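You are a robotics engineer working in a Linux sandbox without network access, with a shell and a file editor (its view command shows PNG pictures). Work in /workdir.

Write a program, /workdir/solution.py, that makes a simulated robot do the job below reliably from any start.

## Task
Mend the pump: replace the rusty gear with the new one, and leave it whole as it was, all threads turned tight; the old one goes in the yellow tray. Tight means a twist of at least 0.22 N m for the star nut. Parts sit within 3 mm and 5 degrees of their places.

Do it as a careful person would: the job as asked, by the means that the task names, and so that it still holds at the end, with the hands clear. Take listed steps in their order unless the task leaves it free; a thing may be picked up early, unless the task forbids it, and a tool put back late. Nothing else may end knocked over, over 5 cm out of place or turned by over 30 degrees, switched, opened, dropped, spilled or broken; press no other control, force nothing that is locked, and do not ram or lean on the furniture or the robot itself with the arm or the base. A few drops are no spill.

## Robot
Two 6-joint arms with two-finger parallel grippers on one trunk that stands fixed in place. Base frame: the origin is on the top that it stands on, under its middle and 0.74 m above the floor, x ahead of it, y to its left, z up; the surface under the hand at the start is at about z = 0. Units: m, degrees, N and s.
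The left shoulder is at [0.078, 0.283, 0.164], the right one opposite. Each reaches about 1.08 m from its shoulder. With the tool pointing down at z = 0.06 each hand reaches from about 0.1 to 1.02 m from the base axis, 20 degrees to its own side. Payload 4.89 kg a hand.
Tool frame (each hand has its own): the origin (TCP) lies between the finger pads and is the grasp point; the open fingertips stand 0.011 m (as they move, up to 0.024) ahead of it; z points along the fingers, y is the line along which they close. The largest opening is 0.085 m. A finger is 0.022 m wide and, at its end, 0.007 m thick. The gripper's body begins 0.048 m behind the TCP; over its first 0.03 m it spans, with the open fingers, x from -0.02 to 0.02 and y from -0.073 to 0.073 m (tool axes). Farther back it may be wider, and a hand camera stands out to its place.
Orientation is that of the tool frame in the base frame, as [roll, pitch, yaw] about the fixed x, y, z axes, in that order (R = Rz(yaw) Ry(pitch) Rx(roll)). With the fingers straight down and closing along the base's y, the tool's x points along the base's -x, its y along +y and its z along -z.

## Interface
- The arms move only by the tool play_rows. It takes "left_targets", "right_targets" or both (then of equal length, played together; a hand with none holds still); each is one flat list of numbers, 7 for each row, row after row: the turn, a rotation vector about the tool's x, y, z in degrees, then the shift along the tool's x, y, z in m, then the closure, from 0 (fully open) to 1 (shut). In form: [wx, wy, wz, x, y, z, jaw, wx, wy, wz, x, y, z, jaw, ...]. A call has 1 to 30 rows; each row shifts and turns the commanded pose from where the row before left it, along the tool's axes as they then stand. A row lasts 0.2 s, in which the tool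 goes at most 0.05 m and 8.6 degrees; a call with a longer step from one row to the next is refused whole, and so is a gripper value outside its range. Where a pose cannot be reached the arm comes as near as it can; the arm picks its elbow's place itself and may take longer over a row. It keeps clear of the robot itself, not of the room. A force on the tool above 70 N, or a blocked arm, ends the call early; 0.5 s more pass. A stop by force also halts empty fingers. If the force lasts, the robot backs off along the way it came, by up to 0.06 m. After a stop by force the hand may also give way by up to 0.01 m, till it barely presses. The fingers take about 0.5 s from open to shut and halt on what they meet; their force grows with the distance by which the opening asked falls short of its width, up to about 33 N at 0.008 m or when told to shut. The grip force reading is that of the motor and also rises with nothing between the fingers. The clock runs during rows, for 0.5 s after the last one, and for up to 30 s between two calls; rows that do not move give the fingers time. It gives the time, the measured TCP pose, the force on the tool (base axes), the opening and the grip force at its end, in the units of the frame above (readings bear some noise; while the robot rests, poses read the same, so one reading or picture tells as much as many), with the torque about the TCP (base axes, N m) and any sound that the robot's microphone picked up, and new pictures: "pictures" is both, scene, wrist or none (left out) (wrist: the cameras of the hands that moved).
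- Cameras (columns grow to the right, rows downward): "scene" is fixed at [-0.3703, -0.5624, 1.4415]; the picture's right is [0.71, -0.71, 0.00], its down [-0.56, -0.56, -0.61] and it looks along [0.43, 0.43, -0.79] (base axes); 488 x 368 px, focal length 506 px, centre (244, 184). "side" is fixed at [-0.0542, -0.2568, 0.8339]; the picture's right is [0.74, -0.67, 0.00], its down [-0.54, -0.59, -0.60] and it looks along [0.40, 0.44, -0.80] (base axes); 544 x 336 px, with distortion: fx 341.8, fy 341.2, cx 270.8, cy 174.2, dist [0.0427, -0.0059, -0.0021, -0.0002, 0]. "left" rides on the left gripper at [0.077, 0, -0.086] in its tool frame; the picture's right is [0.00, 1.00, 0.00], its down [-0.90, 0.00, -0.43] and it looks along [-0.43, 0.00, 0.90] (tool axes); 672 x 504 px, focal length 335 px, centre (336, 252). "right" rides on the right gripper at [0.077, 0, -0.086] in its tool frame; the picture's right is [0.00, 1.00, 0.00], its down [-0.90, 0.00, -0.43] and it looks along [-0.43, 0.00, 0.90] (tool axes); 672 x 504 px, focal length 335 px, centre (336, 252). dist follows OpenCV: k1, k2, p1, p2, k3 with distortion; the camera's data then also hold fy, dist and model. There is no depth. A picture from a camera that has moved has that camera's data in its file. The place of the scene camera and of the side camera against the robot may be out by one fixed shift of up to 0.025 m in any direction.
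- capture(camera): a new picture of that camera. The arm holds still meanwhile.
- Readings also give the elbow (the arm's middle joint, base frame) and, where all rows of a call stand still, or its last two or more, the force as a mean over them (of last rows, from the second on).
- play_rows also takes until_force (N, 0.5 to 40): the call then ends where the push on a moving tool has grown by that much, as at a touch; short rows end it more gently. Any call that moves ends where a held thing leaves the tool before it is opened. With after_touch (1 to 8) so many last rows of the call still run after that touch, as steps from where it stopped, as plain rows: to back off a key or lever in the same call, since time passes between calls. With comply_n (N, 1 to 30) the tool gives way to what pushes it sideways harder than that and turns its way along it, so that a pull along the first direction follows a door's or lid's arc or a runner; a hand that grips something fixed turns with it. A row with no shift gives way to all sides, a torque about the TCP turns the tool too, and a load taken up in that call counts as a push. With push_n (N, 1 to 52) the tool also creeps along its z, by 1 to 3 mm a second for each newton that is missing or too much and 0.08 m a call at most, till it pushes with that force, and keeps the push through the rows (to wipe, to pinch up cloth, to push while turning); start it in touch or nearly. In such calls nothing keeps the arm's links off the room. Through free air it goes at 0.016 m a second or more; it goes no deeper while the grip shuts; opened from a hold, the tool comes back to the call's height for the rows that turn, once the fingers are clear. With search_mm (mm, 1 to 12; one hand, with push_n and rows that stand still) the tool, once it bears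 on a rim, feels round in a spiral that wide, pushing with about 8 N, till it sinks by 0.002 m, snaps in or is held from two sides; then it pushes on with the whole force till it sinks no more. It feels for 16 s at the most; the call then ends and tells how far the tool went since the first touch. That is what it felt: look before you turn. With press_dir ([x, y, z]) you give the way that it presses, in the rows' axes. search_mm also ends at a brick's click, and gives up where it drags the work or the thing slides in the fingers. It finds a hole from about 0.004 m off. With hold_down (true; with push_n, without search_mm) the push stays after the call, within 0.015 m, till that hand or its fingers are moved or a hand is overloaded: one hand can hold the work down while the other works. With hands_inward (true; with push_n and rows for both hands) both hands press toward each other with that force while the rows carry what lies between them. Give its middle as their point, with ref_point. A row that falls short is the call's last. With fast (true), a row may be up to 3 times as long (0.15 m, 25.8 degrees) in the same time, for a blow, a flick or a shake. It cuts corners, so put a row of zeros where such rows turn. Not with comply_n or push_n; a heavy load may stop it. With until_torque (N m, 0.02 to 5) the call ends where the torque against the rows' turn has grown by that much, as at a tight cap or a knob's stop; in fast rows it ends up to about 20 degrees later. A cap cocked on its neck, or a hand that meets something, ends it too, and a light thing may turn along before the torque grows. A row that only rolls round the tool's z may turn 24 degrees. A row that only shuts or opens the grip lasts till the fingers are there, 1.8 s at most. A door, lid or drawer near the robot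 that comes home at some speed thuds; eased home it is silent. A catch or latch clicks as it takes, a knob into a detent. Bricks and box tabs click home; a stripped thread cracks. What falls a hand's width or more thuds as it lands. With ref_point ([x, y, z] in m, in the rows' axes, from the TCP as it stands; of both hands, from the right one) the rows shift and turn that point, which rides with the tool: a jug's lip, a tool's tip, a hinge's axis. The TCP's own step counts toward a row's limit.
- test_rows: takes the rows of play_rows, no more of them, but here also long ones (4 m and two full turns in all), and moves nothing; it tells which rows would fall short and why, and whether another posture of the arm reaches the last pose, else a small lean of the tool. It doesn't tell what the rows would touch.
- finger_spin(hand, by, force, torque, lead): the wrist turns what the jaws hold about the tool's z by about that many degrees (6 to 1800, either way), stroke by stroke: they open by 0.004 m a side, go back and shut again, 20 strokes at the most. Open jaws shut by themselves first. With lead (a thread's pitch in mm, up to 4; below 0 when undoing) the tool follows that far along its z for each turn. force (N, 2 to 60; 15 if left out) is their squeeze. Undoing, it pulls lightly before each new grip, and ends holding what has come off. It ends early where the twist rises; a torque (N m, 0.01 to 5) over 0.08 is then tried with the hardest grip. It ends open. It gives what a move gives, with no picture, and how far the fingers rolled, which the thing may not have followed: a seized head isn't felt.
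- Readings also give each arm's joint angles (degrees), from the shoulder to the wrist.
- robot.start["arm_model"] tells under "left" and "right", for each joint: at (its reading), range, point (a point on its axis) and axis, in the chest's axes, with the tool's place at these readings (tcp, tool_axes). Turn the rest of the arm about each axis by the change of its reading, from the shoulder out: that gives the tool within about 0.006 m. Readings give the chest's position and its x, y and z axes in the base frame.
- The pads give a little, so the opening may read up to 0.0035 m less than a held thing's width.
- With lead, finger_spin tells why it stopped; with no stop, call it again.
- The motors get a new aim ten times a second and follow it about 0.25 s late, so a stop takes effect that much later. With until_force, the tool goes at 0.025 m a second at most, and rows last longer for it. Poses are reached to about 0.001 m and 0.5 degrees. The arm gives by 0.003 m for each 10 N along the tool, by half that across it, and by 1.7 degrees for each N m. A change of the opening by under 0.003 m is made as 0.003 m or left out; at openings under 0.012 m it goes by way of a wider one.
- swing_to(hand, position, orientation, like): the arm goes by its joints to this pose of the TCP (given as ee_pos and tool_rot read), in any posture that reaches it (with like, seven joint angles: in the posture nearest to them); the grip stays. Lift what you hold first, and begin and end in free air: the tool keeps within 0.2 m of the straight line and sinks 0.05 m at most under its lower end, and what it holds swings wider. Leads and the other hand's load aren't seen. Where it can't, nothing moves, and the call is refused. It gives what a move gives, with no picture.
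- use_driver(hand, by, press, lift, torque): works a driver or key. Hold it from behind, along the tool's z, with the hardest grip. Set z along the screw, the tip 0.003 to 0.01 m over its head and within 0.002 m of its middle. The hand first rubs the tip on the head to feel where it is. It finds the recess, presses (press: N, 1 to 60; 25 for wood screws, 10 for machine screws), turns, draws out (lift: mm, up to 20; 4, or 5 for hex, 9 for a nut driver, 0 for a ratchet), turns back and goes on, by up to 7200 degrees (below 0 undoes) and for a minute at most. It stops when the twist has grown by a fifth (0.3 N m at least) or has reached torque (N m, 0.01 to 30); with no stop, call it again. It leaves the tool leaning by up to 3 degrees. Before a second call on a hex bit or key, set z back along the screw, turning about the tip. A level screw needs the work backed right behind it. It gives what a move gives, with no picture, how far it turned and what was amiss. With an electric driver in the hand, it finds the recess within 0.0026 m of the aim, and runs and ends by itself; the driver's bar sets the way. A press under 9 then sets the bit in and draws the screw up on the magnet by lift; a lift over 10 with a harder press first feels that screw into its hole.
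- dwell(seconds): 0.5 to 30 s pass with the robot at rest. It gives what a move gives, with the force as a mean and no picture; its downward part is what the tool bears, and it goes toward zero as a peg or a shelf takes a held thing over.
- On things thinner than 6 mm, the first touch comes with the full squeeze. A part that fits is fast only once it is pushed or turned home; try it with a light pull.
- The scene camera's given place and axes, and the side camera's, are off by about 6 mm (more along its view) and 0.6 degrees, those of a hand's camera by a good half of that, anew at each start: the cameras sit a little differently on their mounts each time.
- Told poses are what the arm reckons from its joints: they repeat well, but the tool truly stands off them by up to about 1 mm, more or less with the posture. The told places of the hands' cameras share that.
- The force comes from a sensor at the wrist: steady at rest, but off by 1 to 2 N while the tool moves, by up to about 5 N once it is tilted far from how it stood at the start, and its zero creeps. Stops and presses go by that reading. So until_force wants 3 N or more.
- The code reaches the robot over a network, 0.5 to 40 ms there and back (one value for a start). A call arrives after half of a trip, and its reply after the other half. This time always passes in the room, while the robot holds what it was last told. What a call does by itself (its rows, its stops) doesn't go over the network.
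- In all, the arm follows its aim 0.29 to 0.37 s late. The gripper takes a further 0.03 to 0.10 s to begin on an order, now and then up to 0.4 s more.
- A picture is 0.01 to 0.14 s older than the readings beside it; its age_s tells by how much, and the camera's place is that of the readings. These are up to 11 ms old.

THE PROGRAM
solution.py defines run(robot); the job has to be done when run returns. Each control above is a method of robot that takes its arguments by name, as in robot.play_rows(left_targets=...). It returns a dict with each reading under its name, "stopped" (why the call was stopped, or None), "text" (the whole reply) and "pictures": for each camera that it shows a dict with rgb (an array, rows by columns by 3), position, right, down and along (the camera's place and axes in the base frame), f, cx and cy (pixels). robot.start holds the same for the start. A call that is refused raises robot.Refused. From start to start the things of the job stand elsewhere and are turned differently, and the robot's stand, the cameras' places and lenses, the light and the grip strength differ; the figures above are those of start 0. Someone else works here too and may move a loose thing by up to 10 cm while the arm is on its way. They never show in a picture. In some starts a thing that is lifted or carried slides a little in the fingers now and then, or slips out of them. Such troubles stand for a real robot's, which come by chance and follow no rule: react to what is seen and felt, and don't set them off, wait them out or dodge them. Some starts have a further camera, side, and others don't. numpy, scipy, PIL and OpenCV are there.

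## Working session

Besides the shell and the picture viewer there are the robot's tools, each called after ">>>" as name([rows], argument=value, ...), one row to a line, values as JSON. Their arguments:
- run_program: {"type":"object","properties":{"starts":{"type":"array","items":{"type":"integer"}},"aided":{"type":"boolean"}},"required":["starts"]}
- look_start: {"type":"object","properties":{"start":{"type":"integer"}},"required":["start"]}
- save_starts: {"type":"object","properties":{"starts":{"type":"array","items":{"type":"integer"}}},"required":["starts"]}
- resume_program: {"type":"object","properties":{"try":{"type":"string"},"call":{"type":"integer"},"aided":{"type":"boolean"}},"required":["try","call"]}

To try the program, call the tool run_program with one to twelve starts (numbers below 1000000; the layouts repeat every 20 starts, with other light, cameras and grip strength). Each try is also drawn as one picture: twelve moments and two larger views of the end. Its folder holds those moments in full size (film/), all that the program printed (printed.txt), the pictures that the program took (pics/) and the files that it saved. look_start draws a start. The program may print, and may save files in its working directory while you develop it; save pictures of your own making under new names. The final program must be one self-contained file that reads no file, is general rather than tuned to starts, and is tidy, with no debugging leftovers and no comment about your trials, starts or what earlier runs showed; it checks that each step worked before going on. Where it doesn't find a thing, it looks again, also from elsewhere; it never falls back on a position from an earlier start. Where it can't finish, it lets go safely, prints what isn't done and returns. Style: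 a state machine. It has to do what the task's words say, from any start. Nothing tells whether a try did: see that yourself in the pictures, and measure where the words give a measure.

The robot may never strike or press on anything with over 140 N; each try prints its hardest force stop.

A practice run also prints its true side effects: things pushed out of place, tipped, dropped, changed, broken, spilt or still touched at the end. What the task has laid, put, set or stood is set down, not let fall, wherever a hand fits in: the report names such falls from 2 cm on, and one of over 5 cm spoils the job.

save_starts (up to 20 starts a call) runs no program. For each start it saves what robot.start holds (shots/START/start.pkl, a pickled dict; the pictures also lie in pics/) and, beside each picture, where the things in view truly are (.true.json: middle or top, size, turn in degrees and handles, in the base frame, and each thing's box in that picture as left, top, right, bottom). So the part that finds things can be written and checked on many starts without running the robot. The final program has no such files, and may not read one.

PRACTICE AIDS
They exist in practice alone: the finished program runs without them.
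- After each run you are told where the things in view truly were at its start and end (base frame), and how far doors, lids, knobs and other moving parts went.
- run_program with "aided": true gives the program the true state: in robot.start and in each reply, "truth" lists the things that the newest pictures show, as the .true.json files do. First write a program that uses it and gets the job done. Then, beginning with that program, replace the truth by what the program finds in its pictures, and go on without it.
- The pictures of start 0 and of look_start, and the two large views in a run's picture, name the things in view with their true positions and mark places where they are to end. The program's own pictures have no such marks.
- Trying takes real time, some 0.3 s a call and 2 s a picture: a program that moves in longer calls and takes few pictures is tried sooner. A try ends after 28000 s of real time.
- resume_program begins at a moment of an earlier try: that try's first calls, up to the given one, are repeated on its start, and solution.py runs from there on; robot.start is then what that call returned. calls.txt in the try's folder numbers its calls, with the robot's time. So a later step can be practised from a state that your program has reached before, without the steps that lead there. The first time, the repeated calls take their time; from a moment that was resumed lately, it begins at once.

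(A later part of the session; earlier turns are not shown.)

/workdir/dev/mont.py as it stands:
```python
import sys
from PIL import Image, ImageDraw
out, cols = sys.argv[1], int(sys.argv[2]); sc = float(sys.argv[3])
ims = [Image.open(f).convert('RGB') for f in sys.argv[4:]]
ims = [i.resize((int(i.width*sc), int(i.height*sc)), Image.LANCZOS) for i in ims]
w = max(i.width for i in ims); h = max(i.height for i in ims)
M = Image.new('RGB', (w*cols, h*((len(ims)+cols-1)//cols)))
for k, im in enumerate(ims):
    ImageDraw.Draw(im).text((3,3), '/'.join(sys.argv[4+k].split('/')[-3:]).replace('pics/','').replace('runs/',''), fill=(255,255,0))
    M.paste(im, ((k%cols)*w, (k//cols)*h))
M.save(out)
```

>>> run_program(starts=[20,4,5,6,7,8,9,10,12,13,14,18], aided=true)

```text
start 20: the program ran to its end; ended at 40 s after 32 calls; force stops 0; side effects: none; picture: runs/012_start20/film.png
truly, at the start (base frame, m): drive gear middle [0.245, 0.118, 0.063], turned -90.0 degrees; new gear middle [0.128, 0.132, 0.02], turned -24.0 degrees; bearing plate middle [0.245, 0.1, 0.055], turned -90.0 degrees; pump cover middle [0.245, 0.1, 0.069], turned -90.0 degrees; star nut middle [0.245, 0.151, 0.089], turned -90.0 degrees; star nut middle [0.245, 0.049, 0.089], turned -90.0 degrees; yellow tray top [0.272, -0.151, 0.004], turned 163.0 degrees; leaflet middle [0.499, 0.195, 0.133], turned -95.0 degrees; repair tool box lid middle [0.589, -0.33, 0.167], turned to -0.0 degrees (shut 0.0, open 105.0); repair tool box middle [0.59, -0.33, 0.062], turned -90.0 degrees; worn parts tray middle [0.272, -0.151, 0.013], turned 163.0 degrees
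truly, at the end (base frame, m): drive gear middle [0.245, 0.118, 0.063], turned -90.0 degrees; new gear middle [0.128, 0.132, 0.02], turned -24.0 degrees; bearing plate middle [0.245, 0.1, 0.055], turned -90.0 degrees; pump cover middle [0.245, 0.1, 0.069], turned -90.0 degrees; star nut middle [0.245, 0.151, 0.089], turned -90.0 degrees; star nut middle [0.245, 0.049, 0.089], turned -90.0 degrees; yellow tray top [0.272, -0.151, 0.004], turned 163.0 degrees; worn parts tray middle [0.272, -0.151, 0.013], turned 163.0 degrees; leaflet middle [0.499, 0.195, 0.133], turned -95.0 degrees
truly, parts that move: repair tool box lid turns from 0 (shut) to 105 (open) degrees: -0 at the start, -0 to -0 on the way, -0 at the end
['ok', 'ok', 'ok', 'ok']
real 78

start 4: the program ran to its end; ended at 40 s after 32 calls; force stops 0; side effects: none; picture: runs/012_start4/film.png
truly, at the start (base frame, m): drive gear middle [0.245, 0.118, 0.063], turned -90.0 degrees; new gear middle [0.368, 0.074, 0.02], turned -41.0 degrees; bearing plate middle [0.245, 0.1, 0.055], turned -90.0 degrees; pump cover middle [0.245, 0.1, 0.069], turned -90.0 degrees; star nut middle [0.245, 0.151, 0.089], turned -90.0 degrees; star nut middle [0.245, 0.049, 0.089], turned -90.0 degrees; yellow tray top [0.301, -0.129, 0.004], turned -82.0 degrees; repair tool box lid middle [0.589, -0.33, 0.167], turned to -0.0 degrees (shut 0.0, open 105.0); repair tool box middle [0.59, -0.33, 0.062], turned -90.0 degrees; leaflet middle [0.525, 0.19, 0.133], turned -92.0 degrees; worn parts tray middle [0.301, -0.129, 0.013], turned -82.0 degrees
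truly, at the end (base frame, m): drive gear middle [0.245, 0.118, 0.063], turned -90.0 degrees; new gear middle [0.368, 0.074, 0.02], turned -41.0 degrees; bearing plate middle [0.245, 0.1, 0.055], turned -90.0 degrees; pump cover middle [0.245, 0.1, 0.069], turned -90.0 degrees; star nut middle [0.245, 0.151, 0.089], turned -90.0 degrees; star nut middle [0.245, 0.049, 0.089], turned -90.0 degrees; yellow tray top [0.301, -0.129, 0.004], turned -82.0 degrees; leaflet middle [0.525, 0.19, 0.133], turned -92.0 degrees; worn parts tray middle [0.301, -0.129, 0.013], turned -82.0 degrees
truly, parts that move: repair tool box lid turns from 0 (shut) to 105 (open) degrees: -0 at the start, -0 to -0 on the way, -0 at the end
  big innovation [1.7 0.4 1.3]
['ok', 'ok', 'ok', 'ok']
real 72

start 5: the program ran to its end; ended at 40 s after 32 calls; force stops 0; side effects: none; picture: runs/012_start5/film.png
truly, at the start (base frame, m): drive gear middle [0.245, 0.118, 0.063], turned -90.0 degrees; new gear middle [0.324, 0.175, 0.02], turned -46.0 degrees; bearing plate middle [0.245, 0.1, 0.055], turned -90.0 degrees; pump cover middle [0.245, 0.1, 0.069], turned -90.0 degrees; star nut middle [0.245, 0.151, 0.089], turned -90.0 degrees; star nut middle [0.245, 0.049, 0.089], turned -90.0 degrees; leaflet middle [0.535, 0.106, 0.133], turned -97.0 degrees; repair tool box lid middle [0.589, -0.33, 0.167], turned to -0.0 degrees (shut 0.0, open 105.0); worn parts tray middle [0.24, -0.089, 0.013], turned -53.0 degrees; repair tool box middle [0.59, -0.33, 0.062], turned -90.0 degrees
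truly, at the end (base frame, m): drive gear middle [0.245, 0.118, 0.063], turned -90.0 degrees; new gear middle [0.324, 0.175, 0.02], turned -46.0 degrees; bearing plate middle [0.245, 0.1, 0.055], turned -90.0 degrees; pump cover middle [0.245, 0.1, 0.069], turned -90.0 degrees; star nut middle [0.245, 0.151, 0.089], turned -90.0 degrees; star nut middle [0.245, 0.049, 0.089], turned -90.0 degrees; leaflet middle [0.535, 0.106, 0.133], turned -97.0 degrees; worn parts tray middle [0.24, -0.089, 0.013], turned -53.0 degrees
truly, parts that move: repair tool box lid turns from 0 (shut) to 105 (open) degrees: -0 at the start, -0 to -0 on the way, -0 at the end
['ok', 'ok', 'ok', 'ok']
real 80

start 6: the program ran to its end; ended at 38 s after 32 calls; force stops 0; side effects: none; picture: runs/012_start6/film.png
truly, at the start (base frame, m): drive gear middle [0.295, 0.118, 0.063], turned -90.0 degrees; new gear middle [0.421, 0.122, 0.02], turned -130.0 degrees; bearing plate middle [0.295, 0.1, 0.055], turned -90.0 degrees; pump cover middle [0.295, 0.1, 0.069], turned -90.0 degrees; star nut middle [0.295, 0.151, 0.089], turned -90.0 degrees; star nut middle [0.295, 0.049, 0.089], turned -90.0 degrees; yellow tray top [0.325, -0.129, 0.004], turned -32.0 degrees; repair tool box lid middle [0.639, -0.33, 0.167], turned to -0.0 degrees (shut 0.0, open 105.0); leaflet middle [0.585, 0.107, 0.133], turned -93.0 degrees; repair tool box middle [0.64, -0.33, 0.062], turned -90.0 degrees; worn parts tray middle [0.325, -0.129, 0.013], turned -32.0 degrees
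truly, at the end (base frame, m): drive gear middle [0.295, 0.118, 0.063], turned -90.0 degrees; new gear middle [0.421, 0.122, 0.02], turned -130.0 degrees; bearing plate middle [0.295, 0.1, 0.055], turned -90.0 degrees; pump cover middle [0.295, 0.1, 0.069], turned -90.0 degrees; star nut middle [0.295, 0.151, 0.089], turned -90.0 degrees; star nut middle [0.295, 0.049, 0.089], turned -90.0 degrees; yellow tray top [0.325, -0.129, 0.004], turned -32.0 degrees; leaflet middle [0.585, 0.107, 0.133], turned -93.0 degrees; worn parts tray middle [0.325, -0.129, 0.013], turned -32.0 degrees
truly, parts that move: repair tool box lid turns from 0 (shut) to 105 (open) degrees: -0 at the start, -0 to -0 on the way, -0 at the end
  big innovation [-0.8 -1.7  0.3]
['ok', 'ok', 'ok', 'ok']
real 74

start 7: the program ran to its end; ended at 40 s after 32 calls; force stops 0; side effects: none; picture: runs/012_start7/film.png
truly, at the start (base frame, m): drive gear middle [0.145, 0.118, 0.063], turned -90.0 degrees; new gear middle [0.237, 0.123, 0.02], turned -62.0 degrees; bearing plate middle [0.145, 0.1, 0.055], turned -90.0 degrees; pump cover middle [0.145, 0.1, 0.069], turned -90.0 degrees; star nut middle [0.145, 0.151, 0.089], turned -90.0 degrees; star nut middle [0.145, 0.049, 0.089], turned -90.0 degrees; yellow tray top [0.165, -0.26, 0.004], turned -90.0 degrees; repair tool box lid middle [0.489, -0.33, 0.167], turned to -0.0 degrees (shut 0.0, open 105.0); leaflet middle [0.436, 0.135, 0.133], turned -86.0 degrees; repair tool box middle [0.49, -0.33, 0.062], turned -90.0 degrees
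truly, at the end (base frame, m): drive gear middle [0.145, 0.118, 0.063], turned -90.0 degrees; new gear middle [0.237, 0.123, 0.02], turned -62.0 degrees; bearing plate middle [0.145, 0.1, 0.055], turned -90.0 degrees; pump cover middle [0.145, 0.1, 0.069], turned -90.0 degrees; star nut middle [0.145, 0.151, 0.089], turned -90.0 degrees; star nut middle [0.145, 0.049, 0.089], turned -90.0 degrees; yellow tray top [0.165, -0.26, 0.004], turned -90.0 degrees; leaflet middle [0.436, 0.135, 0.133], turned -86.0 degrees; worn parts tray middle [0.165, -0.26, 0.013], turned -90.0 degrees
truly, parts that move: repair tool box lid turns from 0 (shut) to 105 (open) degrees: -0 at the start, -0 to -0 on the way, -0 at the end
  big innovation [2.3 0.3 1.4]
['ok', 'ok', 'ok', " row 1, 2 (row 1: the arm would meet the robot's body; short by 0.007 m "]
real 79

start 8: the program ran to its end; ended at 39 s after 32 calls; force stops 0; side effects: none; picture: runs/012_start8/film.png
truly, at the start (base frame, m): drive gear middle [0.295, 0.168, 0.063], turned -90.0 degrees; new gear middle [0.163, 0.058, 0.02], turned -17.0 degrees; bearing plate middle [0.295, 0.15, 0.055], turned -90.0 degrees; pump cover middle [0.295, 0.15, 0.069], turned -90.0 degrees; star nut middle [0.295, 0.201, 0.089], turned -90.0 degrees; star nut middle [0.295, 0.099, 0.089], turned -90.0 degrees; yellow tray top [0.315, -0.21, 0.004], turned -90.0 degrees; repair tool box lid middle [0.639, -0.28, 0.167], turned to -0.0 degrees (shut 0.0, open 105.0); repair tool box middle [0.64, -0.28, 0.062], turned -90.0 degrees; leaflet middle [0.506, 0.219, 0.133], turned -110.0 degrees; worn parts tray middle [0.315, -0.21, 0.013], turned -90.0 degrees
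truly, at the end (base frame, m): drive gear middle [0.295, 0.168, 0.063], turned -90.0 degrees; new gear middle [0.163, 0.058, 0.02], turned -17.0 degrees; bearing plate middle [0.295, 0.15, 0.055], turned -90.0 degrees; pump cover middle [0.295, 0.15, 0.069], turned -90.0 degrees; star nut middle [0.295, 0.201, 0.089], turned -90.0 degrees; star nut middle [0.295, 0.099, 0.089], turned -90.0 degrees; yellow tray top [0.315, -0.21, 0.004], turned -90.0 degrees; worn parts tray middle [0.315, -0.21, 0.013], turned -90.0 degrees; leaflet middle [0.506, 0.219, 0.133], turned -110.0 degrees
truly, parts that move: repair tool box lid turns from 0 (shut) to 105 (open) degrees: -0 at the start, -0 to -0 on the way, -0 at the end
['ok', 'ok', 'ok', 'ok']
real 69

start 9: the program ran to its end; ended at 39 s after 32 calls; force stops 0; side effects: none; picture: runs/012_start9/film.png
truly, at the start (base frame, m): new gear middle [0.261, 0.291, 0.02], turned -74.0 degrees; bearing plate middle [0.195, 0.15, 0.055], turned -90.0 degrees; pump cover middle [0.195, 0.15, 0.069], turned -90.0 degrees; star nut middle [0.195, 0.201, 0.089], turned -90.0 degrees; star nut middle [0.195, 0.099, 0.089], turned -90.0 degrees; yellow tray top [0.215, -0.21, 0.004], turned -90.0 degrees; leaflet middle [0.444, 0.171, 0.133], turned -86.0 degrees; repair tool box lid middle [0.539, -0.28, 0.167], turned to -0.0 degrees (shut 0.0, open 105.0); repair tool box middle [0.54, -0.28, 0.062], turned -90.0 degrees; worn parts tray middle [0.215, -0.21, 0.013], turned -90.0 degrees
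truly, at the end (base frame, m): new gear middle [0.261, 0.291, 0.02], turned -74.0 degrees; bearing plate middle [0.195, 0.15, 0.055], turned -90.0 degrees; pump cover middle [0.195, 0.15, 0.069], turned -90.0 degrees; star nut middle [0.195, 0.201, 0.089], turned -90.0 degrees; star nut middle [0.195, 0.099, 0.089], turned -90.0 degrees; yellow tray top [0.215, -0.21, 0.004], turned -90.0 degrees; leaflet middle [0.444, 0.171, 0.133], turned -86.0 degrees
truly, parts that move: repair tool box lid turns from 0 (shut) to 105 (open) degrees: -0 at the start, -0 to -0 on the way, -0 at the end
  big innovation [ 1.4 -0.2  1.2]
['ok', 'ok', 'ok', 'ok']
real 75

start 10: the program crashed; ended at 37 s after 25 calls; force stops 0; side effects: none; picture: runs/012_start10/film.png
truly, at the start (base frame, m): drive gear middle [0.195, 0.068, 0.063], turned -90.0 degrees; new gear middle [0.25, -0.141, 0.02], turned -119.0 degrees; bearing plate middle [0.195, 0.05, 0.055], turned -90.0 degrees; pump cover middle [0.195, 0.05, 0.069], turned -90.0 degrees; star nut middle [0.195, 0.101, 0.089], turned -90.0 degrees; star nut middle [0.195, -0.001, 0.089], turned -90.0 degrees; yellow tray top [0.215, -0.31, 0.004], turned -90.0 degrees; repair tool box lid middle [0.539, -0.38, 0.167], turned to -0.0 degrees (shut 0.0, open 105.0); repair tool box middle [0.54, -0.38, 0.062], turned -90.0 degrees; leaflet middle [0.457, 0.101, 0.133], turned -89.0 degrees; worn parts tray middle [0.215, -0.31, 0.013], turned -90.0 degrees
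truly, at the end (base frame, m): drive gear middle [0.195, 0.068, 0.063], turned -90.0 degrees; new gear middle [0.25, -0.141, 0.02], turned -119.0 degrees; bearing plate middle [0.195, 0.05, 0.055], turned -90.0 degrees; pump cover middle [0.195, 0.05, 0.069], turned -90.0 degrees; star nut middle [0.195, 0.101, 0.089], turned -90.0 degrees; star nut middle [0.195, -0.001, 0.089], turned -90.0 degrees; yellow tray top [0.215, -0.31, 0.004], turned -90.0 degrees; leaflet middle [0.457, 0.101, 0.133], turned -89.0 degrees; worn parts tray middle [0.215, -0.31, 0.013], turned -90.0 degrees
truly, parts that move: repair tool box lid turns from 0 (shut) to 105 (open) degrees: -0 at the start, -0 to -0 on the way, -0 at the end
  big innovation [ 0.9 -0.3  1.5]
Traceback (most recent call last):
  File "solution.py", line 107, in run
    g=th['new gear']['centre']; t=th['worn parts tray']['centre']
                                  ~~^^^^^^^^^^^^^^^^^^^
KeyError: 'worn parts tray'

start 12: the program ran to its end; ended at 40 s after 32 calls; force stops 0; side effects: none; picture: runs/012_start12/film.png
truly, at the start (base frame, m): drive gear middle [0.195, 0.168, 0.063], turned -90.0 degrees; new gear middle [0.272, 0.131, 0.02], turned -124.0 degrees; bearing plate middle [0.195, 0.15, 0.055], turned -90.0 degrees; pump cover middle [0.195, 0.15, 0.069], turned -90.0 degrees; star nut middle [0.195, 0.201, 0.089], turned -90.0 degrees; star nut middle [0.195, 0.099, 0.089], turned -90.0 degrees; yellow tray top [0.215, -0.21, 0.004], turned -90.0 degrees; leaflet middle [0.455, 0.195, 0.133], turned -98.0 degrees; repair tool box lid middle [0.539, -0.28, 0.167], turned to -0.0 degrees (shut 0.0, open 105.0); repair tool box middle [0.54, -0.28, 0.062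], turned -90.0 degrees
truly, at the end (base frame, m): drive gear middle [0.195, 0.168, 0.063], turned -90.0 degrees; new gear middle [0.272, 0.131, 0.02], turned -124.0 degrees; bearing plate middle [0.195, 0.15, 0.055], turned -90.0 degrees; pump cover middle [0.195, 0.15, 0.069], turned -90.0 degrees; star nut middle [0.195, 0.201, 0.089], turned -90.0 degrees; star nut middle [0.195, 0.099, 0.089], turned -90.0 degrees; yellow tray top [0.215, -0.21, 0.004], turned -90.0 degrees; leaflet middle [0.455, 0.195, 0.133], turned -98.0 degrees; worn parts tray middle [0.215, -0.21, 0.013], turned -90.0 degrees
truly, parts that move: repair tool box lid turns from 0 (shut) to 105 (open) degrees: -0 at the start, -0 to -0 on the way, -0 at the end
['ok', 'ok', 'ok', 'ok']
real 77

start 13: the program ran to its end; ended at 39 s after 32 calls; force stops 0; side effects: none; picture: runs/012_start13/film.png
truly, at the start (base frame, m): drive gear middle [0.245, 0.118, 0.063], turned -90.0 degrees; new gear middle [0.144, 0.037, 0.02], turned 105.0 degrees; bearing plate middle [0.245, 0.1, 0.055], turned -90.0 degrees; pump cover middle [0.245, 0.1, 0.069], turned -90.0 degrees; star nut middle [0.245, 0.151, 0.089], turned -90.0 degrees; star nut middle [0.245, 0.049, 0.089], turned -90.0 degrees; yellow tray top [0.265, -0.26, 0.004], turned -90.0 degrees; leaflet middle [0.522, 0.175, 0.133], turned -91.0 degrees; repair tool box lid middle [0.589, -0.33, 0.167], turned to -0.0 degrees (shut 0.0, open 105.0); repair tool box middle [0.59, -0.33, 0.062], turned -90.0 degrees; worn parts tray middle [0.265, -0.26, 0.013], turned -90.0 degrees
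truly, at the end (base frame, m): drive gear middle [0.245, 0.118, 0.063], turned -90.0 degrees; new gear middle [0.144, 0.037, 0.02], turned 105.0 degrees; bearing plate middle [0.245, 0.1, 0.055], turned -90.0 degrees; pump cover middle [0.245, 0.1, 0.069], turned -90.0 degrees; star nut middle [0.245, 0.151, 0.089], turned -90.0 degrees; star nut middle [0.245, 0.049, 0.089], turned -90.0 degrees; yellow tray top [0.265, -0.26, 0.004], turned -90.0 degrees; worn parts tray middle [0.265, -0.26, 0.013], turned -90.0 degrees; leaflet middle [0.522, 0.175, 0.133], turned -91.0 degrees
truly, parts that move: repair tool box lid turns from 0 (shut) to 105 (open) degrees: -0 at the start, -0 to -0 on the way, -0 at the end
['ok', 'ok', 'ok', 'ok']
real 75

start 14: the program ran to its end; ended at 40 s after 32 calls; force stops 0; side effects: none; picture: runs/012_start14/film.png
truly, at the start (base frame, m): drive gear middle [0.245, 0.118, 0.063], turned -90.0 degrees; new gear middle [0.093, -0.044, 0.02], turned 167.0 degrees; bearing plate middle [0.245, 0.1, 0.055], turned -90.0 degrees; pump cover middle [0.245, 0.1, 0.069], turned -90.0 degrees; star nut middle [0.245, 0.151, 0.089], turned -90.0 degrees; star nut middle [0.245, 0.049, 0.089], turned -90.0 degrees; yellow tray top [0.283, -0.158, 0.004], turned 76.0 degrees; repair tool box lid middle [0.589, -0.33, 0.167], turned to -0.0 degrees (shut 0.0, open 105.0); leaflet middle [0.483, 0.118, 0.133], turned -89.0 degrees; repair tool box middle [0.59, -0.33, 0.062], turned -90.0 degrees; worn parts tray middle [0.283, -0.158, 0.013], turned 76.0 degrees
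truly, at the end (base frame, m): drive gear middle [0.245, 0.118, 0.063], turned -90.0 degrees; new gear middle [0.093, -0.044, 0.02], turned 167.0 degrees; bearing plate middle [0.245, 0.1, 0.055], turned -90.0 degrees; pump cover middle [0.245, 0.1, 0.069], turned -90.0 degrees; star nut middle [0.245, 0.151, 0.089], turned -90.0 degrees; star nut middle [0.245, 0.049, 0.089], turned -90.0 degrees; yellow tray top [0.283, -0.158, 0.004], turned 76.0 degrees; worn parts tray middle [0.283, -0.158, 0.013], turned 76.0 degrees; leaflet middle [0.483, 0.118, 0.133], turned -89.0 degrees
truly, parts that move: repair tool box lid turns from 0 (shut) to 105 (open) degrees: -0 at the start, -0 to -0 on the way, -0 at the end
  big innovation [1.9 0.  0.1]
['ok', 'ok', " row 2 (row 2: the arm would meet the robot's body; short by 0.007 m and", 'ok']
real 73

start 18: the program ran to its end; ended at 40 s after 32 calls; force stops 0; side effects: none; picture: runs/012_start18/film.png
truly, at the start (base frame, m): drive gear middle [0.245, 0.118, 0.063], turned -90.0 degrees; new gear middle [0.21, 0.214, 0.02], turned 141.0 degrees; bearing plate middle [0.245, 0.1, 0.055], turned -90.0 degrees; pump cover middle [0.245, 0.1, 0.069], turned -90.0 degrees; star nut middle [0.245, 0.151, 0.089], turned -90.0 degrees; star nut middle [0.245, 0.049, 0.089], turned -90.0 degrees; yellow tray top [0.265, -0.26, 0.004], turned -90.0 degrees; repair tool box lid middle [0.589, -0.33, 0.167], turned to -0.0 degrees (shut 0.0, open 105.0); leaflet middle [0.509, 0.238, 0.133], turned -91.0 degrees; repair tool box middle [0.59, -0.33, 0.062], turned -90.0 degrees; worn parts tray middle [0.265, -0.26, 0.013], turned -90.0 degrees
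truly, at the end (base frame, m): drive gear middle [0.245, 0.118, 0.063], turned -90.0 degrees; new gear middle [0.21, 0.214, 0.02], turned 141.0 degrees; bearing plate middle [0.245, 0.1, 0.055], turned -90.0 degrees; pump cover middle [0.245, 0.1, 0.069], turned -90.0 degrees; star nut middle [0.245, 0.151, 0.089], turned -90.0 degrees; star nut middle [0.245, 0.049, 0.089], turned -90.0 degrees; yellow tray top [0.265, -0.26, 0.004], turned -90.0 degrees; leaflet middle [0.509, 0.238, 0.133], turned -91.0 degrees
truly, parts that move: repair tool box lid turns from 0 (shut) to 105 (open) degrees: -0 at the start, -0 to -0 on the way, -0 at the end
['ok', 'ok', 'ok', 'ok']
real 70
```

```bash
cd /workdir; python3 dev/mont.py v/m.png 3 0.8 runs/007_start0/h1.png runs/007_start0/h2.png runs/007_start0/h3.png runs/008_start0/n1.png runs/008_start0/n2.png runs/008_start0/n3.png runs/008_start0/c2.png runs/008_start0/p3.png runs/006_start0/e1.png
```

```text
(no output)
```

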